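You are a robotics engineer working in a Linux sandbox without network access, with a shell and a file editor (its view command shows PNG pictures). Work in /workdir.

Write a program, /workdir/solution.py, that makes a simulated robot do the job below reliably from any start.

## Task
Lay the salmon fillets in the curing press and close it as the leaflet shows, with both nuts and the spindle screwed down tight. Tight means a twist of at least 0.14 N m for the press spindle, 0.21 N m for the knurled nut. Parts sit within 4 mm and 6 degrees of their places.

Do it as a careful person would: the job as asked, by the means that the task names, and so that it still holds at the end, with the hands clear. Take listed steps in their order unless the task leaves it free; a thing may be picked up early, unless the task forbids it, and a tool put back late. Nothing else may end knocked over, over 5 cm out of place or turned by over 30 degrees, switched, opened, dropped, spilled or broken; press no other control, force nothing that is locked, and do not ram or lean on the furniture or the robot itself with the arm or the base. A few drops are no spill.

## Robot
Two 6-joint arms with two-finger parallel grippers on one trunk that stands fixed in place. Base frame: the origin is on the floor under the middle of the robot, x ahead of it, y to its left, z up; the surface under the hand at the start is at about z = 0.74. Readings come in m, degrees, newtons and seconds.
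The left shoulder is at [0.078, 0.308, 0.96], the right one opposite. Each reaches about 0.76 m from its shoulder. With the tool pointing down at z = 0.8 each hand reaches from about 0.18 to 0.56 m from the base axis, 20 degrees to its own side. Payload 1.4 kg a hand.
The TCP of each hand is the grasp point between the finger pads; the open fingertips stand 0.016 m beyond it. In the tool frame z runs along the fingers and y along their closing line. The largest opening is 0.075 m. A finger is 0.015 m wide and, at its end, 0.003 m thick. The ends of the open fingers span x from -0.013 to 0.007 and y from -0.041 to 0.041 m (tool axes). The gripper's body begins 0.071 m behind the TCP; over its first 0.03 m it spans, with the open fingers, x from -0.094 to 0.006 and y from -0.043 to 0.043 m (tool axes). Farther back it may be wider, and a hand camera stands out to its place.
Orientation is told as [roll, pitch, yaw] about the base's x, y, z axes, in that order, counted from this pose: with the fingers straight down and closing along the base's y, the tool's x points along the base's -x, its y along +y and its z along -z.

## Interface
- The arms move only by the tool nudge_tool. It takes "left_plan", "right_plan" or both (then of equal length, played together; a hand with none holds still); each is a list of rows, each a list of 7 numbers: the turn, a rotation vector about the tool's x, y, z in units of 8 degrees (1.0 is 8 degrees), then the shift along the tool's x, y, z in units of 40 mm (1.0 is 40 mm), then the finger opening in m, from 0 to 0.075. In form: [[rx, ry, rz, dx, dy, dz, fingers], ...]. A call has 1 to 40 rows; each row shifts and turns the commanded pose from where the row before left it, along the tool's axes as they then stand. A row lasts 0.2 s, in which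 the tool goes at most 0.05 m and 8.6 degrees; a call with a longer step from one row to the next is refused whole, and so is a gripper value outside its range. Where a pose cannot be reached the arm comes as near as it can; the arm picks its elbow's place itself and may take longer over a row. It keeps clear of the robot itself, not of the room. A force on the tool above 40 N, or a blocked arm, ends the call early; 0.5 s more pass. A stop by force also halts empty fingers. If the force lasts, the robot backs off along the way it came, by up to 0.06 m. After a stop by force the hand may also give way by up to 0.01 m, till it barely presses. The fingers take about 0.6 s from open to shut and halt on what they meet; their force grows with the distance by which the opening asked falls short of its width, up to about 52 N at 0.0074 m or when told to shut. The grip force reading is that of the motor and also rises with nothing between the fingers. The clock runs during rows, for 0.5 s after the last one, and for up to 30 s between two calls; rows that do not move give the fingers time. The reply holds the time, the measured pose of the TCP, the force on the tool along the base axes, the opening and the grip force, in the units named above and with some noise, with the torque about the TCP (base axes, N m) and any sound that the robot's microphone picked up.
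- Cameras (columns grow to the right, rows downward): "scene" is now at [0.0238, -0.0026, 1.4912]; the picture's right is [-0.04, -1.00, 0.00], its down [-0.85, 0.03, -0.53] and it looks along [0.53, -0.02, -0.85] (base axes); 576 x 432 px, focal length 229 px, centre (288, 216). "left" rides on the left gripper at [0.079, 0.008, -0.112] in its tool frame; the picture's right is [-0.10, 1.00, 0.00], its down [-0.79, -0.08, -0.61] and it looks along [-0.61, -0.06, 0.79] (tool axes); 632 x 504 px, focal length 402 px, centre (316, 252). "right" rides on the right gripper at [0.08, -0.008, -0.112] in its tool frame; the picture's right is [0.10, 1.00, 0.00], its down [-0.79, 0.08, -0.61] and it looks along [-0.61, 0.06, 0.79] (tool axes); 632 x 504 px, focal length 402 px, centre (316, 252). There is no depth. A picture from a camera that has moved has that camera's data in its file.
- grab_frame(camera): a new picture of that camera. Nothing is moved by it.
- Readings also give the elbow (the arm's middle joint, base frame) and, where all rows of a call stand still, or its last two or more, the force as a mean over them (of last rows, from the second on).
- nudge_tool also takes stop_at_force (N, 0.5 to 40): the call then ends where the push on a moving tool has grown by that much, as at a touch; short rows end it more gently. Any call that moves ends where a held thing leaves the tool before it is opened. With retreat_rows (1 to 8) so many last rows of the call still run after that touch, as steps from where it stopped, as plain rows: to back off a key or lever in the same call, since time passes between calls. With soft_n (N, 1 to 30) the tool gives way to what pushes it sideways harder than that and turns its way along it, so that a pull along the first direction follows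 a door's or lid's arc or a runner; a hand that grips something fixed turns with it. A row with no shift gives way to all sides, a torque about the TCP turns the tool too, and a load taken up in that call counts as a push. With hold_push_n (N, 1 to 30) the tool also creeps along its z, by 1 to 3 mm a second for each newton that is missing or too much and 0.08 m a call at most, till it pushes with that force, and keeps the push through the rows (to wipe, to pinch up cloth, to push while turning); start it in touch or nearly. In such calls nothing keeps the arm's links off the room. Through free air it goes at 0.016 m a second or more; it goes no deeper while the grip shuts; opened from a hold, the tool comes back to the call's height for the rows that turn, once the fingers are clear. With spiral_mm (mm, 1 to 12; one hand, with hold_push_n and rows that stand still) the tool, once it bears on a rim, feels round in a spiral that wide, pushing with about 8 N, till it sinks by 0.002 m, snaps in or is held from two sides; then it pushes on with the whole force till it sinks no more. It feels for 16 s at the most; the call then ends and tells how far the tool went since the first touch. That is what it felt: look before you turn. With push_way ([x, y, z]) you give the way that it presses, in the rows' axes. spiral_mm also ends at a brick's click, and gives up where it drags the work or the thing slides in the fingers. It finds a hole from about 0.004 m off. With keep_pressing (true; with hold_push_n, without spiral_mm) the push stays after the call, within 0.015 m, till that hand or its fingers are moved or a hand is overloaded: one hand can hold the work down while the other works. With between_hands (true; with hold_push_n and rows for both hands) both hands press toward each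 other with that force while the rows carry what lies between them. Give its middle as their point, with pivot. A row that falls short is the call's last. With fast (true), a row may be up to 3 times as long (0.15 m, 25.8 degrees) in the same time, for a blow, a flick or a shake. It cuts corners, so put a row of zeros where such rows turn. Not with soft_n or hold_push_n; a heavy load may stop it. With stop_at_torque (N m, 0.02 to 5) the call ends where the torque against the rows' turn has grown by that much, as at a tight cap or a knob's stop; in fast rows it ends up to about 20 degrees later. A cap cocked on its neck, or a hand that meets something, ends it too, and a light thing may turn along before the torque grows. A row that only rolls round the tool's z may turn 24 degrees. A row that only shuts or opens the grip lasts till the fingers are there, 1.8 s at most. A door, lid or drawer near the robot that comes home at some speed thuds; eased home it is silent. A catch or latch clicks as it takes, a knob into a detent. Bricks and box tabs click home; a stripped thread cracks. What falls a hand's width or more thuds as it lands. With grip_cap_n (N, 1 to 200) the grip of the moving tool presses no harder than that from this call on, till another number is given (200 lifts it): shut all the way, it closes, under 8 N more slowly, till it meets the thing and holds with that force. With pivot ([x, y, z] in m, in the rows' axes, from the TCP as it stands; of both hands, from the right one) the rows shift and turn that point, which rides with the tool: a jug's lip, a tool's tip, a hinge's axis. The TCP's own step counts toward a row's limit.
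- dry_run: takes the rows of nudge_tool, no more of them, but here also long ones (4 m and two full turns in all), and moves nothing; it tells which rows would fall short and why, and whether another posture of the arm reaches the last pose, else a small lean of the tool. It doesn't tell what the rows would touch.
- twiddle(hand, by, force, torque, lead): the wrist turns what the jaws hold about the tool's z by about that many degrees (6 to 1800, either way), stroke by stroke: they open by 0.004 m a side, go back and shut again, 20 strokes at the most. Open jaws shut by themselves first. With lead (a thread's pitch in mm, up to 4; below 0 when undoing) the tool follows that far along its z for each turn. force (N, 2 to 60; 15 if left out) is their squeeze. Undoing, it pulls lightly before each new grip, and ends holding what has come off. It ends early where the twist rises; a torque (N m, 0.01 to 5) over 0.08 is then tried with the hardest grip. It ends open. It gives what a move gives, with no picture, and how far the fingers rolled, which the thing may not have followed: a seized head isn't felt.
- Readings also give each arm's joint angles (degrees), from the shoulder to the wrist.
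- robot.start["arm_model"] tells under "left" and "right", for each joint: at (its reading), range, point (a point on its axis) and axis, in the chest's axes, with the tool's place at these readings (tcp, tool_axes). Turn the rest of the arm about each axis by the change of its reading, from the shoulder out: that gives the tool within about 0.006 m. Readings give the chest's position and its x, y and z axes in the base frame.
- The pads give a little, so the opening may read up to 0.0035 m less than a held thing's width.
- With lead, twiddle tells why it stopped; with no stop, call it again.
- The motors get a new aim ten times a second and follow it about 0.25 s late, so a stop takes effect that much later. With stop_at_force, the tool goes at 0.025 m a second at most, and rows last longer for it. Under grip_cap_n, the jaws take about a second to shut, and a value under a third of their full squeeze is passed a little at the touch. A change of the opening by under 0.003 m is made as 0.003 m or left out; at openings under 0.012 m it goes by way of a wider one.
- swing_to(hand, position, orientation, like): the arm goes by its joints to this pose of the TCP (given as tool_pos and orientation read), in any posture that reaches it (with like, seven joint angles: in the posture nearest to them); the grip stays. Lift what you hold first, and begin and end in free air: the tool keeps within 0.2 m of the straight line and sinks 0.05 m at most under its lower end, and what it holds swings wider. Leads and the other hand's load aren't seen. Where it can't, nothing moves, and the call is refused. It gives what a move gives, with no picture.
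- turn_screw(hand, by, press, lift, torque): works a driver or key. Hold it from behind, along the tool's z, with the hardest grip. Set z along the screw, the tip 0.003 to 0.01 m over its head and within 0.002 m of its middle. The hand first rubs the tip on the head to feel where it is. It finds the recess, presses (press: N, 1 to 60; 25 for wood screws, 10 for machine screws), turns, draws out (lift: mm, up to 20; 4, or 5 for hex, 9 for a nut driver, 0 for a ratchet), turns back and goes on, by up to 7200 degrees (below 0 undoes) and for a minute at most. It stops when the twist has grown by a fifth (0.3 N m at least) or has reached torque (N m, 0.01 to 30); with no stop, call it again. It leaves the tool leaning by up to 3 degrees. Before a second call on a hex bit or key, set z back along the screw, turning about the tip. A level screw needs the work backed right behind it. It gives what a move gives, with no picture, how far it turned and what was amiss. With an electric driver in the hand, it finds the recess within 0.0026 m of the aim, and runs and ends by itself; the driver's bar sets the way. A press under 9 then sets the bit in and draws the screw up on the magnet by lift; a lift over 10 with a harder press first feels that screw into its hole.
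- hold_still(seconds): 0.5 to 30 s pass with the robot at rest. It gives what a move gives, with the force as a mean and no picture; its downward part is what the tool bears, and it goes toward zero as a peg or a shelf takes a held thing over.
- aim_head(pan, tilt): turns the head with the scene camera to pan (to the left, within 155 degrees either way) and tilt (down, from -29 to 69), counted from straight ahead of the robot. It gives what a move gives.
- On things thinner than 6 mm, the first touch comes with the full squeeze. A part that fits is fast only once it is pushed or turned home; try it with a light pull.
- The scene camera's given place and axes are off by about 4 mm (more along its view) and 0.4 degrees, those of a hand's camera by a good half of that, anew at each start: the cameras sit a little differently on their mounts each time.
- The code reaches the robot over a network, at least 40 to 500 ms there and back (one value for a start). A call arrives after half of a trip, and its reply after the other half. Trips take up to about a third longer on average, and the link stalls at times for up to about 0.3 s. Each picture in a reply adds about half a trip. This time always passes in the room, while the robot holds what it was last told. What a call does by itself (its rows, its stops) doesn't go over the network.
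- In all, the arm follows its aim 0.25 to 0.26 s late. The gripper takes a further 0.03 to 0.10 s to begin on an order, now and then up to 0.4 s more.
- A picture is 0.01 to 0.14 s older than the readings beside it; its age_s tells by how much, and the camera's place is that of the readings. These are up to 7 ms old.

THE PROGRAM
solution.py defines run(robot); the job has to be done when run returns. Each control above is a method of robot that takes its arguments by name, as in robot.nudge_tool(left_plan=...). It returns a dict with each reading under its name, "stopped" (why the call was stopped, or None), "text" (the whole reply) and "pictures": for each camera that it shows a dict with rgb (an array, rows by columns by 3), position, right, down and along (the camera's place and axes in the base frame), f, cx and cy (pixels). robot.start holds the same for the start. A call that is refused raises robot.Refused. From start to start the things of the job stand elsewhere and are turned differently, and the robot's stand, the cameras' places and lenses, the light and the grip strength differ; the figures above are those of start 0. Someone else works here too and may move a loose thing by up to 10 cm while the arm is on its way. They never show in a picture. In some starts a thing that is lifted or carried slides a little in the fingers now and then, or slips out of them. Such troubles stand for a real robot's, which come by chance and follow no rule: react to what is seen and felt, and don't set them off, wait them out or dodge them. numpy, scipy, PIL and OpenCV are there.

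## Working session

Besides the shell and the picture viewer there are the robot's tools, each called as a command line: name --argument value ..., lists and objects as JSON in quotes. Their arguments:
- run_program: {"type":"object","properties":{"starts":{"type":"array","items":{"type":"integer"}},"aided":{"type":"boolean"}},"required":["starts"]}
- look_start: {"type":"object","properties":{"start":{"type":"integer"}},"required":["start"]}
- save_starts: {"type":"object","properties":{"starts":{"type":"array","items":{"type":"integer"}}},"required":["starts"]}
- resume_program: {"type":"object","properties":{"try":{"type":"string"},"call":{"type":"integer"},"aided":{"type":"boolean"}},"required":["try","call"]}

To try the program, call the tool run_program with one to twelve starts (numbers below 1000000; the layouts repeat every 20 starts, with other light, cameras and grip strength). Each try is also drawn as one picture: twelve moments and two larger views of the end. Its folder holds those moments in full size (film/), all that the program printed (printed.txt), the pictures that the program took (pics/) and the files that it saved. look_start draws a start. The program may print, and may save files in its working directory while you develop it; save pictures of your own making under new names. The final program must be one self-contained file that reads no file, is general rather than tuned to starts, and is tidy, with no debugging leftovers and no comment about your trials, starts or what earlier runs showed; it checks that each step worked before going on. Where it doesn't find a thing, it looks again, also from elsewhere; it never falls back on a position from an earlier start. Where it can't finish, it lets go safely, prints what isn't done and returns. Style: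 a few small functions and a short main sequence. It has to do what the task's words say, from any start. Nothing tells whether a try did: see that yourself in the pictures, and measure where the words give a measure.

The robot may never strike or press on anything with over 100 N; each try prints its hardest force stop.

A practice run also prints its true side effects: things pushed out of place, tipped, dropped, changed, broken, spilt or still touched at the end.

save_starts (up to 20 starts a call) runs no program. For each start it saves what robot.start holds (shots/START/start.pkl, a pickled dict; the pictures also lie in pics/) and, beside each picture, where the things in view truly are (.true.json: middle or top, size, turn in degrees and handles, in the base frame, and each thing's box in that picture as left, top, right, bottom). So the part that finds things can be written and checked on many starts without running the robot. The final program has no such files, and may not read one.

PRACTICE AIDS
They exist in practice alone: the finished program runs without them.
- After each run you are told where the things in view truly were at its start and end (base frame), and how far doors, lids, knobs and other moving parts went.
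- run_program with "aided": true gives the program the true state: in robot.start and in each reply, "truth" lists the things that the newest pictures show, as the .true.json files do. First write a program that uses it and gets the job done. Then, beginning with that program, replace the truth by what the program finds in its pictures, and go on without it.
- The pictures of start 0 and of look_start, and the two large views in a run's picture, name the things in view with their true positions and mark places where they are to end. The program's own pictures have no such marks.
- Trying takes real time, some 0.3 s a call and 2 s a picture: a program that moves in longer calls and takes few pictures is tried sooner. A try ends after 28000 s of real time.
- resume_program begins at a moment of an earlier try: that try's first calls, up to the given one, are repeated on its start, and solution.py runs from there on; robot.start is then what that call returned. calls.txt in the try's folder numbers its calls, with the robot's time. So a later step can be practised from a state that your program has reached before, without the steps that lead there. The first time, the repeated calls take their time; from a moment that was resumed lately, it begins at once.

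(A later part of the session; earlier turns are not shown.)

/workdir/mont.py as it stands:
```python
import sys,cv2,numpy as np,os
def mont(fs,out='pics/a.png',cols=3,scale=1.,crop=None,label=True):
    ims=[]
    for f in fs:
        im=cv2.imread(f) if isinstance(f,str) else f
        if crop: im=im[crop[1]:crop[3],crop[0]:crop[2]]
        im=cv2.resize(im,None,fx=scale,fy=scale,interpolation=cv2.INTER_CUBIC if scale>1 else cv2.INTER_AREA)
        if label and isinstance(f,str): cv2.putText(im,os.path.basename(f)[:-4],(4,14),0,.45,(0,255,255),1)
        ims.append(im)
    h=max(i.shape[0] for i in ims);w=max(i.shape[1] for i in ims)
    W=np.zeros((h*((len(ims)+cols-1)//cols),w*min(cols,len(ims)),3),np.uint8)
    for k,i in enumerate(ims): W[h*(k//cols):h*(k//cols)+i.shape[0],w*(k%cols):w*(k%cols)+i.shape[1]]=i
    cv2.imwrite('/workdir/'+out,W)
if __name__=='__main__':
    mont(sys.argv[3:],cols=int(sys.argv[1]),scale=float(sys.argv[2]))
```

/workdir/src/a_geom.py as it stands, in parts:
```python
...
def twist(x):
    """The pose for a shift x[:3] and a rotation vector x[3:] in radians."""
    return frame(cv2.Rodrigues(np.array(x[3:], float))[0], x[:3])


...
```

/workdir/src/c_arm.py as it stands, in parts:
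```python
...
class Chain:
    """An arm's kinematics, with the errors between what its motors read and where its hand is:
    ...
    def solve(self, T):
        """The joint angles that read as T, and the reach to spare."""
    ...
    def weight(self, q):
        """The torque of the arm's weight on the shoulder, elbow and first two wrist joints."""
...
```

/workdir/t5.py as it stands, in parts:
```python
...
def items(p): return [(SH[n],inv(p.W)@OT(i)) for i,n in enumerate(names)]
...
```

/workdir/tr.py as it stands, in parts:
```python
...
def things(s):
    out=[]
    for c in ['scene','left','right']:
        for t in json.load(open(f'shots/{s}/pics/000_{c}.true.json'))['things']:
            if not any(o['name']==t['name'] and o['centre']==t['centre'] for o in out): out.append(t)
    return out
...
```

```bash
cd /workdir && cat src/d_world.py lib.py t11.py base.py
```

```text
# ---------------------------------------------------------------- finding and following the parts

# Mean and spread of log(R/G), log(B/G) and log(G), counted from the table's grey.
COLOURS = {
    'table': ((0, -.01, -.1), (.03, .05, .3)), 'wood': ((.19, -.34, 0), (.05, .09, .35)),
    'blue': ((-.27, .6, -.5), (.15, .25, .5)), 'white': ((.015, -.07, .38), (.04, .05, .16)),
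    'salmon': ((.7, -.78, -.35), (.2, .22, .4)), 'yellow': ((.1, -.8, .25), (.06, .25, .22)),
    'green': ((-.14, -.63, .2), (.09, .2, .45)), 'linen': ((.06, -.16, .15), (.04, .05, .17)),
    'red': ((.95, -.1, -.8), (.3, .2, .5)), 'black': ((0, -.05, -1.4), (.1, .12, .45)),
    'brass': ((.3, -1.05, -.35), (.12, .3, .45)), 'steel': ((.05, -.11, -.35), (.04, .07, .3))}
TABLE_GRID = np.array([(x, y, TABLE) for x in np.arange(.26, .89, .004) for y in np.arange(-.62, .63, .004)])
LOOSE_ON_BOARD = (FILLET, LEMON, CUCUMBER, CAP, NUT, COLLAR, SACHET)


class World:
    """The parts as far as they are known."""

    def __init__(self, cameras):
        self.belief, self.things = Belief(), []
        for camera in cameras:
            self.belief.add(camera, camera.SIGMA)

    def of(self, kind):
        return [thing for thing in self.things if thing.kind is kind]

    def ground(self, points, without=()):
        """The height of whatever lies topmost at these places."""
        z = np.full(len(points), TABLE)
        for thing in self.things:
            if thing not in without and not thing.holder and lean(thing.pose) < 30:
                local = apply(inv(thing.pose), points)
                for x, y, a, b, _, _, top in thing.kind.solids[thing.kind.solids[:, 2:4].min(1) > .012]:
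                    inside = (abs(local[:, 0] - x) < a) & (abs(local[:, 1] - y) < b)
                    z[inside] = np.maximum(z[inside], thing.pose[2, 3] + top)
        return z

    def lay(self, thing, mm, degrees):
        """Takes the thing to be lying at about its place; it may lean where the ground under it is uneven."""
        x, y, a, b, r, _, _ = thing.kind.body
        ground = self.ground(apply(thing.place, np.c_[contour(x, y, a + .003, b + .003, r)][:, [0, 1, 1]] * [1, 1, 0]), [thing])
        uneven = np.ptp(ground) > .003 and thing.kind in LOOSE_ON_BOARD
        flat = .003 if uneven else .0005 if ground.max() > TABLE else .0002, .1 if uneven else .004
        if lean(thing.place) > 45:
            flat = .001, .03
        world_sigma = np.r_[mm / 1000, mm / 1000, flat[0], flat[1], flat[1], np.radians(degrees)]
        A = adjoint(frame(thing.place[:3, :3].T))
        self.belief.loosen(thing.at, np.zeros(6))
        self.belief.cov[np.ix_(thing.at, thing.at)] = A @ np.diag(world_sigma ** 2) @ A.T

    def add(self, kind):
        thing = Thing(kind, shift(z=-1))
        self.belief.add(thing, np.ones(6))
        return thing

    def coupling(self, view, thing):
        """How the thing's pose in the camera depends on the state."""
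        H = np.zeros((6, len(self.belief.cov)))
        A = adjoint(inv(thing.pose))
        H[:, thing.at] = np.eye(6)
        H[:, view.owner.at] -= A @ view.owner.sensitivity()
        if thing.holder:
            H[:, thing.holder.at] += A @ thing.holder.sensitivity()
        return H

    def tint(self, view, colour):
        """Each pixel's likelihood of having that colour."""
        if view.tints is None:
            shade = np.log(cv2.GaussianBlur(view.rgb, (0, 0), .5).astype(np.float32) + 8)
            shade = shade @ np.float32([[1, 0, 0], [-1, -1, 1], [0, 1, 0]])
            bare = TABLE_GRID[::23][(abs(TABLE_GRID[::23, :2] - [.56, 0]) < [.24, .45]).all(1)]
            bare = bare[view.visible(bare, self.things)]
            if view.owner.white is None or len(bare) > 250:
                view.owner.white = np.median(view.sample(shade, view.pixels(apply(inv(view.owner.camera), bare))), 0)
            odds = {name: (1 + (((shade - view.owner.white - np.float32(mean)) / np.float32(sd)) ** 2).sum(2) / 6) ** -5
                    for name, (mean, sd) in COLOURS.items()}
            total = sum(odds.values()) + .003
            view.tints = {name: p / total for name, p in odds.items()}
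        return view.tints[colour]

    def match(self, view, thing):
        """Fits the thing in the view. Gives how well it fits, and the update that the fit calls for."""
        points, along = view.outline(thing, self.things)
        if len(points) < 12:
            return None, None
        H, C = self.coupling(view, thing), inv(view.owner.camera) @ thing.pose
        error, info, evidence, share = view.fit(points, along, C, H @ self.belief.cov @ H.T + np.diag(spread(.1, .05) ** 2))
        ray = inv(C)[:3, 3]
        size = np.ptp(view.pixels(apply(C, points)), axis=0).max()
        floor = np.diag((thing.kind.rough / 1000 / np.repeat([1, thing.kind.radius], 3)) ** 2)
        floor[:3, :3] += np.outer(ray, ray) * (.6 / size) ** 2
        damp = inv(np.eye(6) + info @ floor)
        return share, (H, damp @ info, damp @ evidence)

    def measure(self, view, thing, least=.55):
        """Updates the belief from the thing's outline: True if it is there, False if not, None if it is hidden."""
        share, update = self.match(view, thing)
        if share is None:
            return None
        if share > least:
            self.belief.fuse(*update)
        return share > least

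    def review(self, view, things=None):
        """Measures the things in view, the largest in the picture first."""
        counts = [(len(view.outline(thing, self.things)[0]) / thing.kind.rough ** .5, thing) for thing in things or self.things]
        return {thing: self.measure(view, thing) for count, thing in sorted(counts, key=lambda item: -item[0]) if count}

    def places(self, view, thing, near):
        """Poses at which the picture has the thing's colour and not round it, best first."""
        kind, back = thing.kind, inv(view.owner.camera)
        grid = TABLE_GRID if near is None else TABLE_GRID[norm(TABLE_GRID[:, :2] - near[:2], axis=1) < .15]
        grid = np.c_[grid[:, :2], self.ground(grid, [thing])]
        tint = view.blank(self.tint(view, kind.colour), [
            t for t in self.things if t is not thing and (t.kind.colour == kind.colour or t.kind is LEAFLET)])
        x, y, a, b, r, z0, z1 = kind.body
        middle = np.array([x, y, (z0 + z1) / 2])
        inner = kind.skin[np.linspace(0, len(kind.skin) - 1, 60).astype(int)]
        inner = middle + (inner - middle) * .75
        ring = skin_of((x, y, a + .008, b + .008, r + .008, z1, z1), max(a, b) / 3)
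        ring = ring[kind.distance(ring) > .006]
        found = []
        for rest in kind.rests:
            turns = np.arange(0, 360 if lean(rest) else kind.period or 1, np.clip(.7 / kind.radius, 4, 15))
            for turn in turns[abs(wrap(turns)) < 15] if kind is LEAFLET else turns:
                T = spin('z', turn) @ rest
                spots = grid[::1 + 2 * (kind.radius > .08)]

                def seen(points):
                    return view.sample(tint, view.pixels(apply(back, spots[:, None] + apply(T, points)))).mean(1)
                spots = spots[seen(inner[::12]) > .15]
                score = seen(inner) - seen(ring)
                found += [(score[i], shift(*spots[i]) @ T) for i in np.argsort(-score)[:150]]
        found.sort(key=lambda item: -item[0])
        best = []
        for score, T in found:
            if score > max(.12, .4 * found[0][0]) and len(best) < 8 and all(
                    norm(apply(T, middle) - apply(other, middle)) > .015 or
                    abs(wrap(heading(T[:3, 2 * (lean(T) > 0)]) - heading(other[:3, 2 * (lean(other) > 0)]), kind.period or 360)) > 25
                    for _, other in best):
                best.append((score, T))
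        return best

    def find(self, view, thing, near=None):
        """Searches the picture for the thing, anywhere or near a place."""
        before, trials = (thing.place, self.belief.cov.copy()), []
        for score, thing.place in self.places(view, thing, near):
            self.lay(thing, 4, 5)
            trials.append((score + 1.5 * (self.match(view, thing)[0] or 0), thing.place))
        self.trials = trials
        if trials and max(score for score, _ in trials) > 1.1:
            thing.place = max(trials, key=lambda trial: trial[0])[1]
            self.lay(thing, 4, 5)
            if self.measure(view, thing, .4):
                self.things += [thing] * (thing not in self.things)
                return True
        thing.place, self.belief.cov = before
        return False
import os,sys,pickle,json,glob,time
for f in sorted(glob.glob('/workdir/src/*.py')): exec(compile(open(f).read(),f,'exec'))
np.set_printoptions(precision=3,suppress=True,linewidth=170)
from mont import mont
import base as B_
def pics(run):
    L=[e for e in pickle.load(open(f'{run}/log.pkl','rb')) if e['kind']=='pic']
    for e in L: e['cam']['rgb']=cv2.imread(f"{run}/{e['file']}")[...,::-1].copy()
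    return L
def truth(L):
    out=[]
    for e in L:
        for t in (e.get('truth') or []):
            if not any(o['name']==t['name'] and np.allclose(o['centre'],t['centre'],atol=.003) for o in out): out.append(t)
    return out
def top(view,z=.748,res=.002,x=(.25,.95),y=(-.65,.65)):
    Y,X=np.meshgrid(np.arange(y[1],y[0],-res),np.arange(x[1],x[0],-res))
    u=view.pixels(apply(inv(view.owner.camera),np.dstack([X,Y,0*X+z]))).astype(np.float32)
    return cv2.remap(view.rgb[...,::-1],u[...,0],u[...,1],cv2.INTER_CUBIC)
def overlay(view,things,S=1,col=(0,255,0),im=None,only=None):
    if im is None: im=cv2.resize(view.rgb[...,::-1],None,fx=S,fy=S,interpolation=cv2.INTER_CUBIC)
    for t in only or things:
        P,D=view.outline(t,things)
        for u in view.pixels(apply(inv(view.owner.camera)@t.pose,P)):
            x,y=np.round((u+.5)*S-.5).astype(int)
            if 0<=y<im.shape[0] and 0<=x<im.shape[1]: im[y,x]=col
    return im
STARTS=(0,1,2,5,6,9,12,13,14,17)
KINDS={k.name:k for k in list(globals().values()) if isinstance(k,Kind)}
def true_place(t):
    k=KINDS[t['name']]; yaw=t['yaw']+(90 if k in (FILLET,SACHET) else 0)
    if k is SPINDLE: return None
    return shift(*t['centre'][:2],t['centre'][2]-t['size'][2]/2)@spin('z',yaw)
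from lib import *
ORDER=[BASE,LEAFLET,DISH,BOARD,PLATE,RACK,BEAM,BLOCK,FILLET,FILLET,LEMON,LEMON,CUCUMBER,CUCUMBER,COLLAR,COLLAR,NUT,NUT,SPINDLE,SACHET,CAP]
def errs(w,T):
    D=[]
    for t in w.things:
        c=apply(t.pose,[0,0,t.kind.height/2]); d=[c-x['centre'] for x in T if x['name']==t.kind.name]
        if d: D.append((t,c,min(d,key=norm)))
    good=[x for x in D if norm(x[2])<.03]; A=np.vstack([[[1,0,-c[1]],[0,1,c[0]]] for t,c,d in good]); b=np.concatenate([d[:2] for t,c,d in good]); p=np.linalg.lstsq(A,b,rcond=None)[0]
    r=[(t,d-np.r_[p[0]-p[2]*c[1],p[1]+p[2]*c[0],0]) for t,c,d in D]
    return f"gauge {(p*1000).round(0)} med {np.median([norm(d) for t,d in r])*1000:.1f} "+' '.join(f"{t.kind.name.split()[-1]}{(d*1000).round(0)}" for t,d in r if norm(d)>.003)
def survey(s,verbose=True):
    L=pics(f'runs/007_start{s}'); T=truth(L); C={'scene':Head(),'left':Chain('left'),'right':Chain('right')}; w=World(C.values()); t0=time.time()
    for e in L[:2]: C[e['h']].find_mount(View(e['cam'],C[e['h']]))
    v=View(L[2]['cam'],C['scene']); out=[]
    for k in ORDER:
        t=w.add(k); ok=w.find(v,t); sc=sorted([a for a,_ in w.trials])[::-1]+[0,0]
        if not ok or sc[0]<1.7: out.append(f"{k.name.split()[-1][:4]}{'' if ok else '!!'} {sc[0]:.1f}")
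    print(s,round(time.time()-t0),' '.join(out),errs(w,T)); V=[]; bad=[]
    for i,e in enumerate(L[3:]):
        a=C[e['h']]; q=a.q; v=View(e['cam'],a); a.mask_hand(v,.075); w.belief.loosen(a.at[16:],a.REST); a.error[16:]=0
        if i%5==0:
            cov=w.belief.cov.copy(); w.measure(v,w.of(BASE)[0],.3); w.belief.cov=cov
        r=w.review(v); bad+=[f"{i}{t.kind.name.split()[-1][:4]}" for t,ok in r.items() if ok is not None and not ok]; v.cam=a.camera; v.q=a.q; V.append(v)
    print('   ',round(time.time()-t0),errs(w,T),'BAD',*bad)
    return w,V,C,T
if __name__=='__main__':
    R={}
    for s in STARTS:
        w,V,C,T=survey(s); R[s]=(w,[(v.rgb,v.f,v.centre,v.cam,v.free,v.q,v.owner.name) for v in V],C,T)
        for h in ('left','right'): e=C[h].error; print('       ',h,np.degrees(e[:6]).round(1),np.degrees(e[6:10]).round(2),(e[10:13]*1000).round(0),np.degrees(e[13:16]).round(1))
    pickle.dump(R,open('surv.pkl','wb'))
import numpy as np, cv2, time, os, pickle
from scipy.spatial.transform import Rotation as Rot
np.set_printoptions(precision=4, suppress=True, linewidth=160)
R0 = np.diag([-1., 1., -1.])
SIDE = {'left': 1., 'right': -1.}
def rpy2R(o): return Rot.from_euler('xyz', o, degrees=True).as_matrix() @ R0
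def R2rpy(R): return Rot.from_matrix(R @ R0.T).as_euler('xyz', degrees=True)
def rot(v): return cv2.Rodrigues(np.asarray(v, float))[0]
def rotvec(R): return Rot.from_matrix(R).as_rotvec()
def Rx(a): return rot([np.radians(a), 0, 0])
def Ry(a): return rot([0, np.radians(a), 0])
def Rz(a): return rot([0, 0, np.radians(a)])
def TF(R=np.eye(3), p=(0, 0, 0)):
    T = np.eye(4); T[:3, :3] = R; T[:3, 3] = p; return T
inv = np.linalg.inv
LO = np.array([-148, -88, 2, -88, 2, -118.]); HI = np.array([173, 118, 175, 88, 178, 118.])
def fk(h, q, frames=False):
    s = SIDE[h]
    steps = [((.06, .3*s, .96), Rz(-s*q[0])), ((.02, 0, 0), Ry(q[1])), ((0, 0, .264), Ry(q[2]-90)),
             ((.245, 0, .06), Ry(q[3]-90)), ((0, 0, -.074), Rx(s*(q[4]-90))), ((0, 0, 0), Rz(s*q[5])), ((-.044, 0, -.1663), R0)]
    T = np.eye(4); F = []
    for p, R in steps:
        T = T @ TF(R, p); F.append(T)
    return F if frames else T
def ik(h, T):
    """joint angles and the spare reach (m)"""
    s = SIDE[h]; R = T[:3, :3]
    W = T[:3, 3] - R @ [.044, 0, .1663] - [.06, .3*s, .96]
    az = np.degrees(np.arctan2(W[1], W[0]))
    M = Rz(-az) @ R @ R0
    pitch, b, c = Rot.from_matrix(M).as_euler('YXZ', degrees=True)
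    r = np.hypot(W[0], W[1]) - .02 + .074*np.sin(np.radians(pitch)); z = W[2] + .074*np.cos(np.radians(pitch))
    L1, L2, d = .264, np.hypot(.245, .06), np.hypot(r, z)
    bend = np.arccos(np.clip((d*d-L1*L1-L2*L2)/(2*L1*L2), -1, 1))
    q1 = np.degrees(np.arctan2(r, z) - np.arctan2(L2*np.sin(bend), L1+L2*np.cos(bend)))
    q2 = np.degrees(bend + np.arctan2(.06, .245))
    return np.array([-s*az, q1, q2, pitch+180-q1-q2, 90+s*b, s*c]), L1+L2-d
def ok(h, T, m=.004):
    q, spare = ik(h, T)
    return spare > m and (q > LO+2).all() and (q < HI-2).all()
def pose(p, tilt=0., az=0., roll=0.):
    """tool leaning out by tilt toward azimuth az, rolled about its own z (counter-clockwise from above)"""
    return TF(Rz(az) @ Ry(-tilt) @ Rz(roll) @ R0, p)
def azim(h, p): return np.degrees(np.arctan2(p[1]-.3*SIDE[h], p[0]-.06))
def row(A, B, g):
    D = inv(A) @ B
    return [float(x) for x in (*(np.degrees(rotvec(D[:3, :3]))/8), *(D[:3, 3]/.04), g)]
def line(A, B, step=.03, ang=7.5):
    rv = rotvec(A[:3, :3].T @ B[:3, :3]); d = B[:3, 3]-A[:3, 3]
    n = max(1, int(np.ceil(max(np.linalg.norm(d)/step, np.degrees(np.linalg.norm(rv))/ang))))
    return [TF(A[:3, :3] @ rot(rv*i/n), A[:3, 3]+d*i/n) for i in range(1, n+1)]
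class Bot:
    def __init__(s, robot):
        s.r = robot; s.last = robot.start; s.log = []; s.n = 0
        s.cmd = {h: s.pose(h) for h in SIDE}
        s.g = {h: s.last[h+'_width'] if s.last[h+'_width'] < .074 else .075 for h in SIDE}
    def pose(s, h): return TF(rpy2R(s.last[h+'_orientation']), s.last[h+'_tool_pos'])
    def rec(s, kind, h, **kw):
        s.log.append(dict(kind=kind, h=h, cmd={k: v.copy() for k, v in s.cmd.items()}, last={k: v for k, v in s.last.items() if k not in ('pictures',)}, **kw))
    def save(s): pickle.dump(s.log, open('log.pkl', 'wb'))
    def path(s, h, Ts, g=None, **kw):
        if g is not None: s.g[h] = g
        for k in range(0, len(Ts), 40):
            rows = []
            for T in Ts[k:k+40]:
                assert ok(h, T, .0002), (h, T, ik(h, T))
                rows.append(row(s.cmd[h], T, s.g[h])); s.cmd[h] = T
            s.last = s.r.nudge_tool(**{h+'_plan': rows}, **kw)
        s.rec('move', h)
        if s.last['stopped']: print('STOP', s.last['stopped'])
        return s.last
    def go(s, h, T, g=None, step=.03, **kw): return s.path(h, line(s.cmd[h], T, step), g, **kw)
    def jgo(s, h, T, g=None, **kw):
        assert ok(h, T, .0002), (h, T, ik(h, T))
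        q0, q1 = ik(h, s.cmd[h])[0], ik(h, T)[0]
        n = 1
        while True:
            Ts = [fk(h, q0+(q1-q0)*i/n) for i in range(n+1)]
            rs = np.array([row(a, b, 0) for a, b in zip(Ts, Ts[1:])])
            if np.linalg.norm(rs[:, :3], axis=1).max() < 1.03 and np.linalg.norm(rs[:, 3:6], axis=1).max() < .9: break
            n += 1
        return s.path(h, Ts[1:], g, **kw)
    def pic(s, cam, tag=''):
        r = s.r.grab_frame(camera=cam); p = r['pictures'][cam]
        name = f'v{s.n:03d}_{cam}_{tag}.png'; s.n += 1
        cv2.imwrite(name, p['rgb'][..., ::-1])
        s.rec('pic', cam, file=name, truth=r.get('truth'), cam={k: v for k, v in p.items() if k != 'rgb'})
        return p
def view(h, target, dist, tilt, roll=0., az=None, off=18.):
    """pose from which the hand camera sees target at dist, off degrees above the picture's middle"""
    if az is None: az = azim(h, target)
    T = pose((0, 0, 0), tilt, az, roll); R = T[:3, :3]
    a = np.radians(38-off); d = R @ [-np.sin(a), 0, np.cos(a)]
    T[:3, 3] = np.array(target) - dist*d - R @ [.08, .008*SIDE[h], -.112]
    return T
```

View /workdir/start0/pics/000_scene.png

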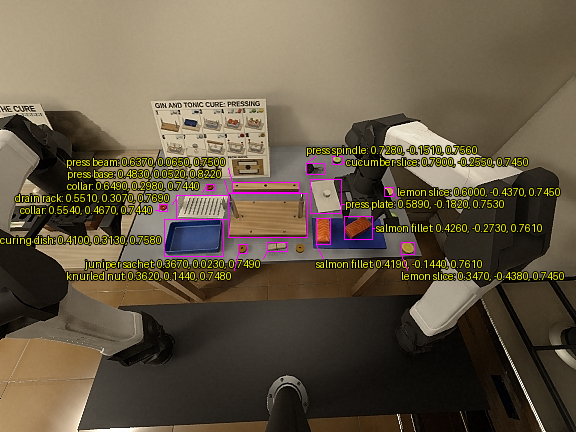

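```bash
cd /workdir && cat main0.py tr.py && ls runs runs/007_start0 runs/005_start3 | head -120 && python3 -c "
from tr import *
for t in things(0): print(t)
"
```

```text
def still(b,h,n=4): b.path(h,[b.cmd[h]]*n)
def views(h):
    s=SIDE[h]; B=(.5,.03,.77)
    return [view(h,B,.40,15,0),view(h,B,.36,22,60),view(h,B,.36,22,-60),view(h,(.44,.32*s,.75),.40,6,0,off=14),view(h,(.68,.25*s,.75),.44,20,0)]
def run(robot):
    b = Bot(robot); truth=[]
    try:
        for h in SIDE:
            s=SIDE[h]
            b.jgo(h, pose([.55,.30*s,1.1], 60)); still(b,h); b.pic(h,'fing')
            b.jgo(h, pose([.22,.48*s,1.03], 10, az=48*s))
        b.last=robot.aim_head(pan=0,tilt=54)
        b.pic('scene','top')
        for h in SIDE:
            s=SIDE[h]
            for T in views(h):
                b.jgo(h,T); still(b,h,5); b.pic(h,'cal')
            b.jgo(h, pose([.22,.48*s,1.03], 10, az=48*s))
    finally: b.save()
import json,sys,pickle
def things(s):
    out=[]
    for c in ['scene','left','right']:
        for t in json.load(open(f'shots/{s}/pics/000_{c}.true.json'))['things']:
            if not any(o['name']==t['name'] and o['centre']==t['centre'] for o in out): out.append(t)
    return out
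if __name__=='__main__':
    from collections import defaultdict
    D=defaultdict(list)
    for s in range(20):
        for t in things(s): D[t['name']].append((s,t))
    for n,l in D.items():
        print(n, l[0][1]['size'], len(l), set(k for _,t in l for k in t))
        print('   ', '; '.join(f"{s}:({t['centre'][0]:.2f},{t['centre'][1]:.2f},{t['centre'][2]:.3f}) {t['yaw']:.0f}"+(f" t{t['tilt']}" if t['tilt'] else '') for s,t in l))
runs:
002_start3
003_start3
004_start3
005_start3
006_start23
006_start3
007_start0
007_start1
007_start12
007_start13
007_start14
007_start17
007_start2
007_start5
007_start6
007_start9

runs/005_start3:
calls.txt
film
film.png
log.pkl
pics
printed.txt
solution.py
v000_left_s4.png
v001_left_s5.png
v002_left_s3.png
v003_left_s6.png
v004_left_s4.png
v005_left_s5.png
v006_left_s3.png
v007_left_s6.png
v008_left_dish.png
v009_left_dish.png
v010_left_rack.png
v011_left_rack.png
v012_left_rack.png
v013_left_collar.png
v014_left_base.png
v015_left_post.png
v016_left_post.png
v017_left_nut.png
v018_left_away.png
v019_right_lemon.png
v020_right_fillet.png
v021_right_sachet.png
v022_right_mid.png
v023_right_plate.png
v024_right_plate.png
v025_right_spindle.png
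v026_right_stand.png
v027_right_cap.png
v028_right_beam.png
v029_right_base.png
v030_right_grip.png
v031_left_own.png
v032_right_grip.png
v033_left_own.png
v034_right_grip.png
v035_left_own.png
v036_right_grip.png
v037_left_own.png
v038_right_grip.png
v039_left_own.png

runs/007_start0:
calls.txt
film
film.png
log.pkl
pics
printed.txt
solution.py
v000_left_fing.png
v001_right_fing.png
v002_scene_top.png
v003_left_cal.png
v004_left_cal.png
v005_left_cal.png
v006_left_cal.png
v007_left_cal.png
v008_right_cal.png
v009_right_cal.png
v010_right_cal.png
v011_right_cal.png
v012_right_cal.png
{'name': 'press base', 'centre': [0.483, 0.052, 0.822], 'size': [0.28, 0.15, 0.164], 'yaw': -92.0, 'tilt': 0, 'foot_top_z': [0.74, 0.904], 'box': [228, 193, 307, 237]}
{'name': 'curing dish', 'centre': [0.41, 0.313, 0.758], 'size': [0.184, 0.118, 0.036], 'yaw': -88.0, 'tilt': 0, 'foot_top_z': [0.74, 0.776], 'box': [164, 219, 223, 256]}
{'name': 'drain rack', 'centre': [0.551, 0.307, 0.769], 'size': [0.172, 0.106, 0.058], 'yaw': -94.0, 'tilt': 0, 'foot_top_z': [0.74, 0.798], 'box': [176, 195, 228, 219]}
{'name': 'salmon fillet', 'centre': [0.419, -0.144, 0.761], 'size': [0.049, 0.096, 0.026], 'yaw': -96.0, 'tilt': 0, 'foot_top_z': [0.748, 0.774], 'box': [316, 218, 330, 244]}
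{'name': 'lemon slice', 'centre': [0.6, -0.437, 0.745], 'size': [0.042, 0.041, 0.01], 'yaw': -83.0, 'tilt': 0, 'foot_top_z': [0.74, 0.75], 'box': [384, 187, 393, 196]}
{'name': 'cucumber slice', 'centre': [0.79, -0.255, 0.745], 'size': [0.042, 0.041, 0.01], 'yaw': 90.0, 'tilt': 0, 'foot_top_z': [0.74, 0.75], 'box': [332, 156, 342, 164]}
{'name': 'salmon fillet', 'centre': [0.426, -0.273, 0.761], 'size': [0.049, 0.096, 0.026], 'yaw': -150.0, 'tilt': 0, 'foot_top_z': [0.748, 0.774], 'box': [344, 216, 372, 239]}
{'name': 'lemon slice', 'centre': [0.347, -0.438, 0.745], 'size': [0.042, 0.041, 0.01], 'yaw': 117.0, 'tilt': 0, 'foot_top_z': [0.74, 0.75], 'box': [401, 242, 414, 254]}
{'name': 'cucumber slice', 'centre': [0.475, -0.418, 0.745], 'size': [0.042, 0.041, 0.01], 'yaw': 26.0, 'tilt': 0, 'foot_top_z': [0.74, 0.75]}
{'name': 'juniper sachet', 'centre': [0.367, 0.023, 0.749], 'size': [0.022, 0.07, 0.018], 'yaw': -174.0, 'tilt': 0, 'foot_top_z': [0.74, 0.758], 'box': [267, 242, 287, 251]}
{'name': 'press plate', 'centre': [0.589, -0.182, 0.753], 'size': [0.156, 0.104, 0.026], 'yaw': -172.0, 'tilt': 0, 'foot_top_z': [0.74, 0.766], 'box': [310, 179, 341, 213]}
{'name': 'press beam', 'centre': [0.637, 0.065, 0.75], 'size': [0.272, 0.038, 0.02], 'yaw': -92.0, 'tilt': 0, 'foot_top_z': [0.74, 0.76], 'box': [232, 182, 299, 192]}
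{'name': 'collar', 'centre': [0.554, 0.467, 0.744], 'size': [0.028, 0.028, 0.009], 'yaw': 6.0, 'tilt': 0, 'foot_top_z': [0.74, 0.749], 'box': [159, 204, 167, 211]}
{'name': 'collar', 'centre': [0.649, 0.298, 0.744], 'size': [0.028, 0.028, 0.009], 'yaw': -110.0, 'tilt': 0, 'foot_top_z': [0.74, 0.749], 'box': [206, 184, 214, 190]}
{'name': 'press spindle', 'centre': [0.728, -0.151, 0.756], 'size': [0.048, 0.047, 0.075], 'yaw': -171.0, 'tilt': 74, 'foot_top_z': [0.723, 0.789], 'box': [306, 163, 324, 174]}
{'name': 'knurled nut', 'centre': [0.362, 0.144, 0.748], 'size': [0.03, 0.03, 0.016], 'yaw': 136.0, 'tilt': 0, 'foot_top_z': [0.74, 0.756], 'box': [238, 244, 247, 253]}
```

```bash
cd /workdir && python3 mont.py 2 1 runs/005_start3/v000_left_s4.png runs/005_start3/v003_left_s6.png runs/005_start3/v030_right_grip.png runs/005_start3/v032_right_grip.png runs/005_start3/v034_right_grip.png runs/005_start3/v027_right_cap.png
```

```text
(no output)
```

View /workdir/pics/a.png

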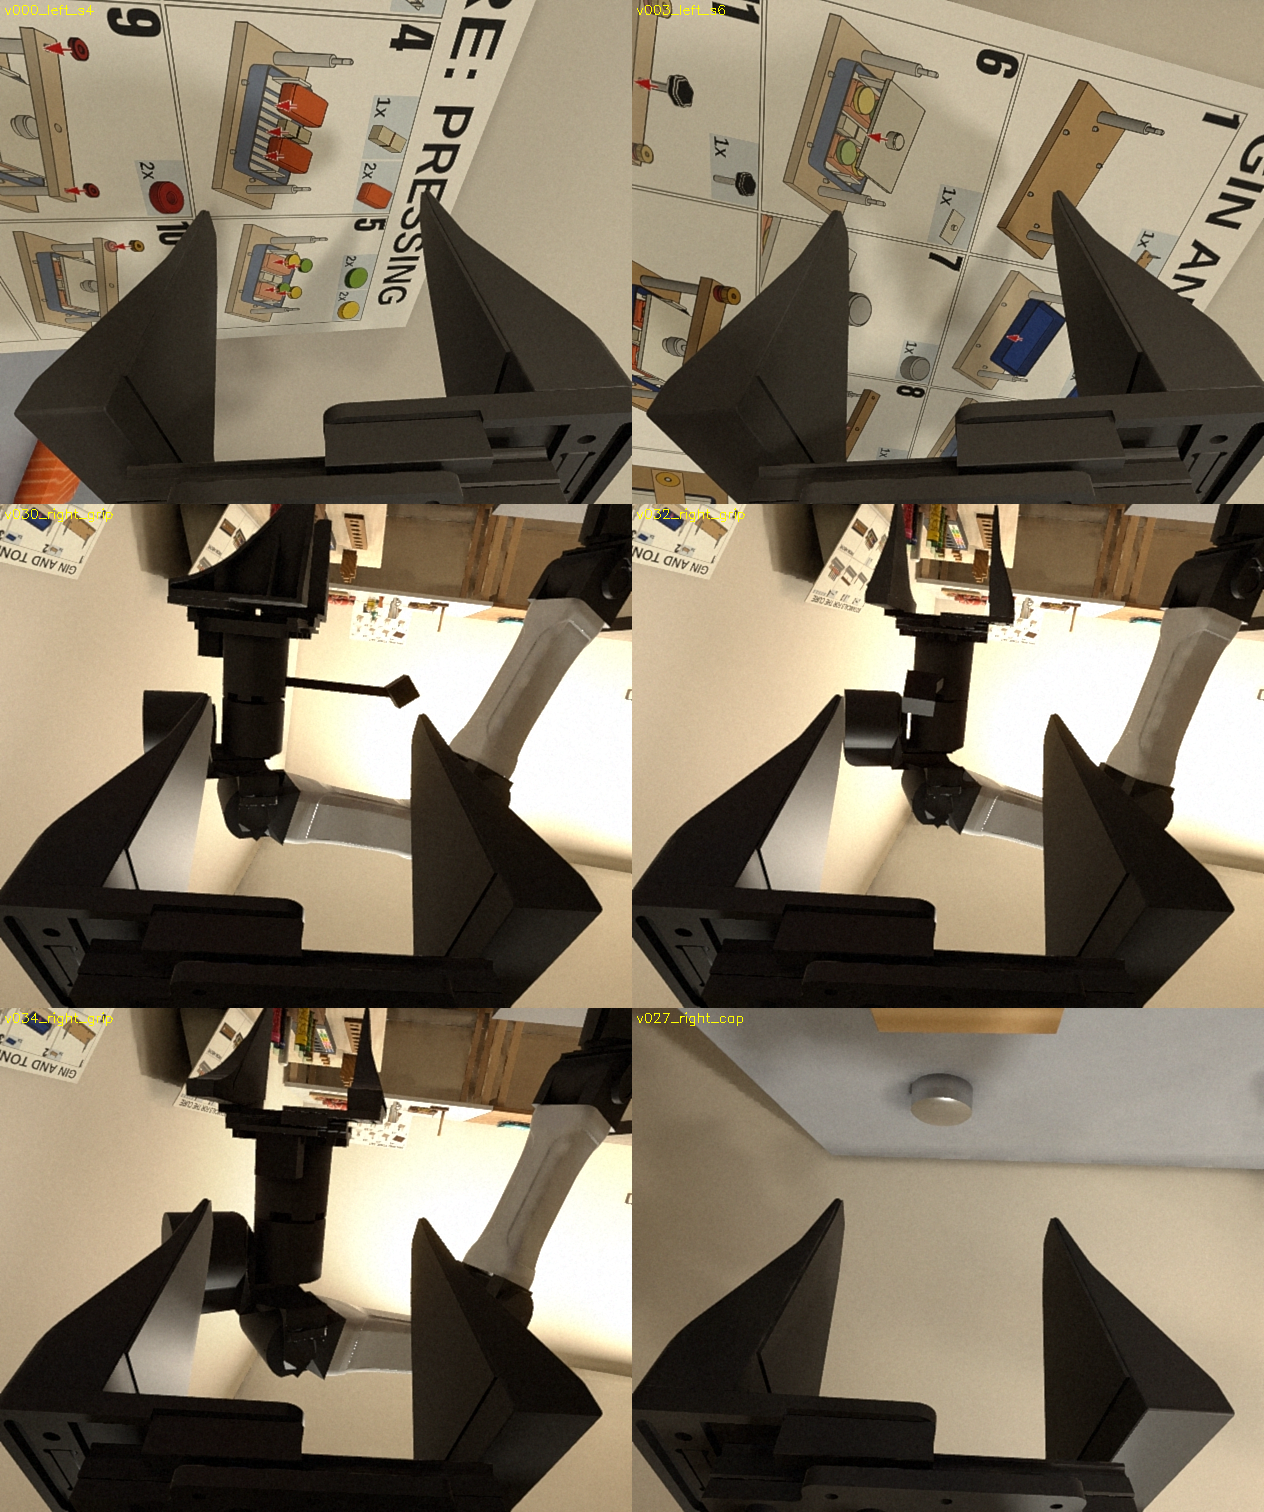

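```bash
cd /workdir && cat > t12.py <<'E'
from tr import *
import numpy as np
for s in range(20):
    o=[]
    for t in things(s):
        x,y,z=t['centre']; rl=np.hypot(x-.06,y-.3); rr=np.hypot(x-.06,y+.3)
        n=t['name'].split(); n=n[0][:3] if n[0] in('lemon','cucumber','thrust') else n[-1][:4]
        o.append(f"{n}({x*100:.0f},{y*100:.0f}){'L' if rl<rr else 'R'}{min(rl,rr)*100:.0f}"+(f"/{t['yaw']:.0f}" if n in('beam','plat','dish','rack','spin','fill','base','sach') else '')+(f"t{t['tilt']}" if t['tilt'] else ''))
    print(s,' '.join(o))
E
python3 t12.py
```

```text
0 base(48,5)L49/-92 dish(41,31)L35/-88 rack(55,31)L49/-94 fill(42,-14)R39/-96 lem(60,-44)R56 cuc(79,-26)R73 fill(43,-27)R37/-150 lem(35,-44)R32 cuc(48,-42)R43 sach(37,2)L41/-174 plat(59,-18)R54/-172 beam(64,6)L62/-92 coll(55,47)L52 coll(65,30)L59 spin(73,-15)R68/-171t74 nut(36,14)L34
1 base(46,4)L47/-90 dish(37,32)L31/-103 rack(52,32)L46/-90 fill(44,-34)R38/-130t7 lem(29,-18)R25t19 cuc(32,-31)R26 fill(35,-24)R30/-89 lem(32,-44)R30 cuc(48,-22)R43 sach(32,7)L35/-6 plat(59,-22)R54/-84 thr(48,-44)R44 beam(69,-0)R70/-6 coll(50,44)L47 coll(56,47)L53 spin(75,-20)R70/-115t74
2 base(48,-6)R48/-95 dish(38,24)L32/-88 rack(52,22)L46/-90 fill(31,-30)R25/130 lem(50,-50)R48 cuc(38,-41)R34 fill(36,-56)R40/-87 lem(40,-30)R34 cuc(50,-43)R46 sach(33,-4)R37/-161 plat(55,-28)R49/-6 thr(58,-53)R57 beam(60,-7)R59/-90 coll(48,38)L43 coll(60,18)L56 spin(59,-40)R54/175
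3 base(52,5)L52/-79 dish(44,35)L38/-92 rack(57,34)L51/-90 fill(74,-12)R71/132 lem(46,-33)R40 cuc(47,-45)R43 fill(40,-20)R36/73 lem(38,-43)R35 cuc(55,-36)R50 sach(35,1)L42/-57 plat(58,-20)R53/-87 thr(77,-37)R71 beam(65,4)L65/-90 coll(66,41)L61 coll(67,22)L61 spin(62,-43)R57/0t74
4 base(49,4)L50/-91 dish(37,31)L31/-92 rack(50,31)L44/-90 fill(35,-17)R32/-83 lem(42,-32)R36 cuc(31,-45)R29 fill(37,-24)R31/-77 lem(31,-37)R26t13 cuc(52,-43)R48 sach(32,4)L36/113 plat(52,-22)R47/-90 thr(71,-18)R66 beam(60,4)L60/-90 coll(60,41)L55 coll(61,23)L55 spin(72,-28)R66/68t74
5 base(48,12)L46/-89 dish(37,42)L33/85 rack(51,38)L46/-88 fill(37,-8)R38/-94 lem(30,-23)R25t20 cuc(71,-24)R65 fill(37,-16)R34/-88 lem(46,-38)R41 cuc(44,-29)R38t19 sach(32,10)L33/-3 plat(54,-20)R49/2 thr(71,-6)R69 beam(61,11)L58/-90 coll(60,48)L57 spin(59,-38)R54/-31t74 nut(33,3)L38
6 base(54,5)L54/-90 dish(43,32)L37/-93 rack(57,32)L51/-92 fill(37,-12)R36/-177 lem(35,-39)R30t16 cuc(46,-42)R42 fill(40,-22)R35/-84 lem(41,-36)R36 sach(40,-0)R45/148 plat(58,-21)R53/-94 thr(56,-44)R51 beam(65,4)L65/-90 coll(66,37)L61 coll(45,48)L43 spin(79,-20)R74/133t74 nut(42,12)L40
7 base(46,5)L47/-92 dish(36,34)L30/79 rack(51,31)L45/-91 fill(36,-16)R33/-91 lem(31,-43)R29 cuc(36,-36)R30 fill(38,-30)R32/-94 lem(47,-38)R42 cuc(43,-45)R40 sach(34,6)L37/18 plat(52,-22)R46/-93 thr(65,-14)R62 beam(69,-2)R69/-158 spin(67,-25)R61/-129t74 nut(33,14)L32 nut(33,-6)R36
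8 base(51,10)L50/-87 dish(42,36)L36/-93 rack(56,36)L51/-94 fill(44,-10)R43/101 cuc(39,-40)R34 fill(36,-23)R31/-32 lem(47,-34)R41t19 cuc(74,-20)R69 sach(37,12)L36/-168 plat(57,-15)R53/-91 beam(65,11)L62/-92 coll(45,51)L44 coll(66,36)L60 spin(68,-11)R64/89t74 nut(35,21)L30 nut(39,-2)R43
9 base(46,6)L47/-92 dish(36,34)L31/88 rack(51,33)L45/-90 fill(39,-19)R35/-47 lem(34,-28)R28 cuc(44,-34)R39 fill(34,-41)R30/-60t7 lem(57,-44)R53 cuc(50,-42)R45 sach(32,1)L39/-2 plat(52,-22)R47/-90 thr(65,-43)R60 beam(76,-9)R73/-98 coll(50,47)L47 coll(61,28)L55 spin(69,-28)R63/49t74
10 base(48,6)L48/-86 dish(37,36)L32/-86 rack(52,32)L46/-90 fill(76,-24)R71/-157 lem(33,-17)R30 cuc(31,-37)R26 fill(36,-26)R31/-64 lem(35,-44)R32 cuc(59,-44)R55 sach(32,12)L32/109 plat(51,-20)R46/-94 thr(47,-33)R42 beam(60,4)L60/-90 coll(51,44)L48 coll(61,27)L55 spin(46,-40)R42/-76t74
11 base(46,-6)R47/-88 dish(37,24)L32/-83 rack(51,18)L47/-89 fill(72,-34)R66/94 lem(42,-31)R36 cuc(65,-25)R59 fill(33,-32)R27/-108 lem(39,-54)R40 cuc(30,-47)R29t18 sach(32,1)L39/-42 plat(52,-32)R46/-90 beam(59,-6)R59/-94 coll(61,24)L56 coll(55,31)L49 spin(52,-52)R51/110t74 nut(60,12)L57
12 base(53,6)L53/-91 dish(42,32)L36/-101 rack(58,36)L52/-90 fill(34,-16)R32/11t16 lem(46,-19)R42 cuc(77,-15)R73 fill(40,-27)R34/77 lem(40,-38)R35 cuc(72,-23)R66 sach(35,4)L39/-1 plat(56,-20)R51/-92 thr(55,-32)R49 beam(66,3)L65/-89 coll(64,24)L58 coll(66,33)L60 spin(54,-42)R50/36t74
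13 base(48,5)L48/-86 dish(34,33)L29/-91 rack(49,34)L43/-101 fill(70,-15)R66/121 lem(42,-16)R39 cuc(41,-29)R35 fill(33,-18)R29/-35 lem(38,-43)R35 cuc(54,-42)R49 sach(34,-1)R40/144 plat(53,-22)R47/-89 thr(51,-34)R45 beam(60,4)L60/-90 coll(51,52)L50 coll(61,28)L55 spin(74,-30)R68/131t74
14 base(46,-1)R49/-90 dish(35,25)L29/-89 rack(49,27)L43/-80 fill(35,-22)R31/-89 lem(34,-49)R34 cuc(39,-35)R34 fill(36,-29)R30/-83 lem(30,-37)R25t22 cuc(40,-41)R35 sach(32,0)R40/83 plat(50,-26)R45/-94 thr(49,-45)R45 beam(70,-19)R65/-89 coll(54,43)L49 coll(58,9)L56 nut(33,10)L34
15 base(47,-0)R51/-91 dish(38,28)L32/-88 rack(57,40)L52/91 fill(38,-41)R34/83 lem(44,-49)R42 cuc(51,-43)R47 fill(36,-28)R30/-90 lem(36,-49)R36 cuc(48,-33)R42 sach(32,9)L33/153 plat(63,-24)R58/-4 thr(72,-38)R66 beam(59,-1)R61/-92 coll(53,21)L48 coll(52,28)L46 spin(48,-21)R43/117t74
16 base(47,6)L48/-93 dish(38,36)L32/-82 rack(52,32)L46/-90 fill(29,-14)R28/-8t13 lem(49,-35)R44 cuc(29,-36)R24t13 fill(38,-27)R32/-10 lem(44,-44)R41 sach(33,8)L35/41 plat(51,-20)R46/-95 thr(70,-16)R66 beam(60,4)L60/-91 coll(54,45)L50 coll(61,24)L55 spin(71,-1)R71/137t74 nut(32,17)L29
17 base(49,-2)R52/-91 dish(42,33)L36/78 rack(57,26)L51/-90 fill(42,-23)R37/-92 lem(50,-50)R48 cuc(35,-38)R30t18 fill(42,-30)R36/-86 lem(36,-46)R34t17 cuc(45,-42)R41 sach(37,16)L34/-97 plat(57,-26)R51/-85 thr(77,-25)R71 beam(66,2)L66/-90 coll(47,18)L43 coll(66,25)L60 spin(77,-40)R72/-10t73
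18 base(46,-6)R46/-90 dish(38,19)L34/91 rack(52,22)L46/-90 fill(39,-25)R33/-92 lem(31,-56)R36 cuc(54,-54)R53 fill(39,-33)R33/-86 lem(36,-42)R32 cuc(45,-54)R46 sach(34,-11)R34/15 plat(52,-32)R46/-90 thr(70,-26)R64 beam(57,-2)R58/-89 coll(29,23)L24 coll(59,35)L54 spin(77,-12)R73/4t74
19 base(49,-1)R52/-89 dish(36,29)L30/-88 rack(52,31)L46/-91 fill(37,-22)R32/-93 lem(30,-36)R25t16 cuc(31,-49)R32 fill(41,-39)R36/-40 lem(51,-46)R47 cuc(76,-37)R70 sach(35,-8)R36/-2 plat(52,-26)R46/-90 thr(44,-50)R42 beam(60,-1)R61/-90 coll(61,38)L56 coll(32,3)L37 spin(61,-48)R58/-81t74
```

```bash
cd /workdir && cat > t13.py <<'E'
from lib import *
from scipy.optimize import least_squares
for run in ['007_start0','007_start1','007_start5','007_start9','006_start3','006_start23']:
    L=[e for e in pickle.load(open(f'runs/{run}/log.pkl','rb')) if e['kind']=='move']
    for h in ('left','right'):
        c=Chain(h); rows=[]; prev=None; sg=np.zeros(6); pq=None
        for e in L:
            if e['h']!=h: continue
            qc=c.solve(e['cmd'][h])[0]; q=np.array(e['last'][h+'_joint angles'])[:6]
            if prev is not None:
                d=qc-prev; sg=np.where(abs(d)>2,np.sign(d),np.where(abs(d)<1e-3,sg,0))
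                if abs(d).max()<1e-3: rows.append((e['cmd'][h],q,sg.copy(),c.weight(q)))
            prev=qc
        if len(rows)<4: continue
        def res(x,useE):
            E=twist(x[:6]*useE); out=[]
            for T,q,sg,w in rows:
                r=c.solve(E@T)[0]-q-x[6:12]*sg-np.r_[0,x[12:16]*w,0]; out.append(r*abs(sg))
            return np.r_[np.concatenate(out),x[:6]*1]
        for u in (0,1):
            s=least_squares(res,np.zeros(16),args=(u,)); r=s.fun[:-6].reshape(-1,6)
            print(run,h,len(rows),'E',(s.x[:3]*1000).round(1),np.degrees(s.x[3:6]).round(2),'b',s.x[6:12].round(2),'g',s.x[12:].round(3),'rms',np.sqrt((r**2).mean(0)).round(2))
e=L[0]['last']; print({k:v for k,v in e.items() if k not in('truth',)})
E
python3 t13.py
```

```text
007_start0 left 6 E [0. 0. 0.] [0. 0. 0.] b [-0.02  0.21 45.68 -2.86 -0.   10.33] g [  0.024  33.837 -11.375   0.   ] rms [ 0.05  0.07 17.95 12.76  0.   71.64]
007_start0 left 6 E [ 898.9 1160.4 3598.3] [ -71.3  -110.36  126.43] b [-17.85  -2.48   5.3   -4.83   0.    55.95] g [-4.064  6.172 -1.85   0.   ] rms [3.04 2.17 2.37 6.34 0.   3.01]
007_start0 right 6 E [0. 0. 0.] [0. 0. 0.] b [-0.07  0.12 37.78  4.86  0.   69.55] g [  0.024  30.342 -17.984   0.   ] rms [ 0.07  0.15 25.06  0.61  0.   52.51]
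007_start0 right 6 E [-342.1  840.4 5612.1] [ 79.55  30.24 -14.44] b [-8.52 -1.14  3.25  6.06 -0.   30.71] g [-3.84   5.445  1.95   0.   ] rms [ 8.26  1.1   3.18  8.22  0.   19.13]
007_start1 left 6 E [0. 0. 0.] [0. 0. 0.] b [-0.22  0.17 45.75 -2.9   0.   10.4 ] g [ -0.107  32.807 -11.268   0.   ] rms [ 0.05  0.48 18.97 12.48  0.   71.61]
007_start1 left 6 E [ 886.2 1170.3 3588. ] [ -71.4  -111.19  126.69] b [-17.32  -2.61   5.32  -5.63  -0.    55.54] g [-4.015  5.993 -3.247  0.   ] rms [3.37 2.4  2.54 5.75 0.   3.32]
007_start1 right 6 E [0. 0. 0.] [0. 0. 0.] b [ 0.03  0.28 37.17  4.54 -0.   69.62] g [  0.013  30.136 -17.956   0.   ] rms [ 0.15  0.41 25.68  0.83  0.   52.56]
007_start1 right 6 E [-340.9  840.7 5673.2] [ 79.45  30.47 -14.64] b [-8.2  -1.1   3.08  5.6  -0.   29.71] g [-3.826  5.399  1.914  0.   ] rms [ 8.44  1.17  3.31  8.13  0.   19.56]
007_start5 left 6 E [0. 0. 0.] [0. 0. 0.] b [-0.02  0.14 45.92 -3.01  0.   10.33] g [ -0.017  33.55  -11.357   0.   ] rms [ 0.05  0.13 18.12 12.7   0.   71.67]
007_start5 left 6 E [ 893.7 1165.  2703.1] [ -71.15 -110.72  126.55] b [-17.97  -2.2    5.34  -3.95   0.    56.25] g [-4.451  6.121 -3.302  0.   ] rms [2.57 1.89 2.4  4.68 0.   2.87]
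007_start5 right 6 E [0. 0. 0.] [0. 0. 0.] b [-0.01  0.11 37.73  4.65  0.   69.59] g [  0.003  30.138 -17.756   0.   ] rms [ 0.03  0.15 25.13  0.59  0.   52.52]
007_start5 right 6 E [-340.8  840.7 5586.9] [ 79.66  30.06 -14.41] b [-8.6  -1.13  3.28  6.05  0.   31.04] g [-3.852  5.418  1.992  0.   ] rms [ 8.21  1.05  3.19  8.24  0.   18.98]
007_start9 left 6 E [0. 0. 0.] [0. 0. 0.] b [ 0.08  0.17 45.8  -3.07  0.   10.36] g [  0.005  33.783 -11.289   0.   ] rms [ 0.1   0.17 17.62 12.96  0.   71.63]
007_start9 left 6 E [ 871.4 1181.4 3451.4] [ -71.59 -112.13  127.01] b [-16.33  -3.32   5.32  -7.19  -0.    54.78] g [-3.941  6.159 -4.723  0.   ] rms [3.6  2.96 2.32 5.96 0.   3.98]
007_start9 right 6 E [0. 0. 0.] [0. 0. 0.] b [-0.07  0.32 37.29  4.66 -0.   69.59] g [  0.021  30.317 -17.796   0.   ] rms [ 0.1   0.42 24.97  0.54  0.   52.46]
007_start9 right 6 E [-346.3  838.8 5575.1] [ 79.66  30.08 -14.1 ] b [-8.61 -1.1   3.22  6.05  0.   31.07] g [-3.848  5.454  1.976  0.   ] rms [ 8.28  1.07  3.16  8.2   0.   18.94]
006_start3 left 39 E [0. 0. 0.] [0. 0. 0.] b [ 0.07  0.1  35.64 29.2   7.32 27.96] g [  0.018  30.494  -8.946 138.863] rms [  0.16   0.22  53.78  26.7    8.05 100.25]
006_start3 left 39 E [ 510.6 -774.4  516.7] [-22.39   4.73  52.01] b [-0.02  0.01  0.09  0.13  0.02  0.12] g [ 0.207 -0.026  0.128  0.015] rms [25.16 21.15 12.33 27.21 27.33 52.34]
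006_start3 right 34 E [0. 0. 0.] [0. 0. 0.] b [ 0.03  0.13 20.13 22.12  7.79 22.86] g [ -0.003  26.765  -8.369 143.189] rms [ 0.1   0.16 39.99 18.7   9.43 98.07]
006_start3 right 34 E [2092.7 1189.7 3913. ] [ 78.33  29.51 -87.7 ] b [-0.28  0.07 -0.15  0.66 -0.19  0.06] g [-0.379  1.834  0.172  0.126] rms [14.91  9.74  8.36 13.68 17.84 77.25]
006_start23 left 39 E [0. 0. 0.] [0. 0. 0.] b [ 0.04  0.11 35.49 29.11  7.28 28.01] g [ -0.005  30.343  -8.836 138.368] rms [  0.18   0.35  53.72  26.86   8.02 100.23]
006_start23 left 39 E [ 510.1 -772.8  513.5] [-22.23   4.58  51.87] b [-0.02  0.01  0.09  0.13  0.02  0.12] g [ 0.208 -0.025  0.129  0.015] rms [25.2  21.13 12.33 27.31 27.4  52.38]
006_start23 right 34 E [0. 0. 0.] [0. 0. 0.] b [-0.03  0.33 20.06 22.24  7.76 22.85] g [ -0.005  26.827  -8.74  142.948] rms [ 0.14  0.27 40.34 18.59  9.42 98.08]
006_start23 right 34 E [ 2828.5  1600.6 12252.4] [ 79.1   12.28 -65.29] b [-4.4   1.41  1.43 10.16 -1.9  19.88] g [-2.728  4.786  3.864  4.568] rms [12.72  4.66  4.96 12.04 16.99 39.74]
{'stopped': None, 'text': "time: 2.8\nleft_tool_pos: [0.5459, 0.3033, 1.0978]\nleft_orientation: [1.7, -58.6, -1.8]\nleft_force: [-4.5, -0.7, -2.8]\nleft_wrist_torque: [0.06, 0.06, 0.01]\nleft_width: 0.0749\nleft_grasp_force: 0.0\nleft_joint angles: [-0.3, 7.5, 0.0, 87.5, 26.4, 89.9, -1.1]\nleft_elbow: [0.114, 0.3, 1.222]\nright_tool_pos: [0.3379, -0.2047, 0.9674]\nright_orientation: [0.5, -0.2, 0.4]\nright_force: [-0.2, -0.9, -0.4]\nright_wrist_torque: [0.01, 0.0, -0.01]\nright_width: 0.0749\nright_grasp_force: 0.0\nright_joint angles: [16.4, 13.7, 0.0, 92.1, 73.9, 89.6, 16.0]\nright_elbow: [0.139, -0.277, 1.217]\nleft joints allow a turn about the tool's z of: [120.0, -120.0]\nchest position: [-0.0, 0.0001, 0.96]\nchest axes: [[1.0, 0.0, 0.0], [0.0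, 1.0, 0.0], [0.0, 0.0, 1.0]]\nhead pan, tilt: [-1.6, 57.1]", 'time': 2.8, 'left_tool_pos': [0.5459, 0.3033, 1.0978], 'left_orientation': [1.7, -58.6, -1.8], 'left_force': [-4.5, -0.7, -2.8], 'left_wrist_torque': [0.06, 0.06, 0.01], 'left_width': 0.0749, 'left_grasp_force': 0.0, 'left_joint angles': [-0.3, 7.5, 0.0, 87.5, 26.4, 89.9, -1.1], 'left_elbow': [0.114, 0.3, 1.222], 'right_tool_pos': [0.3379, -0.2047, 0.9674], 'right_orientation': [0.5, -0.2, 0.4], 'right_force': [-0.2, -0.9, -0.4], 'right_wrist_torque': [0.01, 0.0, -0.01], 'right_width': 0.0749, 'right_grasp_force': 0.0, 'right_joint angles': [16.4, 13.7, 0.0, 92.1, 73.9, 89.6, 16.0], 'right_elbow': [0.139, -0.277, 1.217], "left joints allow a turn about the tool's z of": [120.0, -120.0], 'chest position': [-0.0, 0.0001, 0.96], 'chest axes': [[1.0, 0.0, 0.0], [0.0, 1.0, 0.0], [0.0, 0.0, 1.0]], 'head pan, tilt': [-1.6, 57.1]}
```

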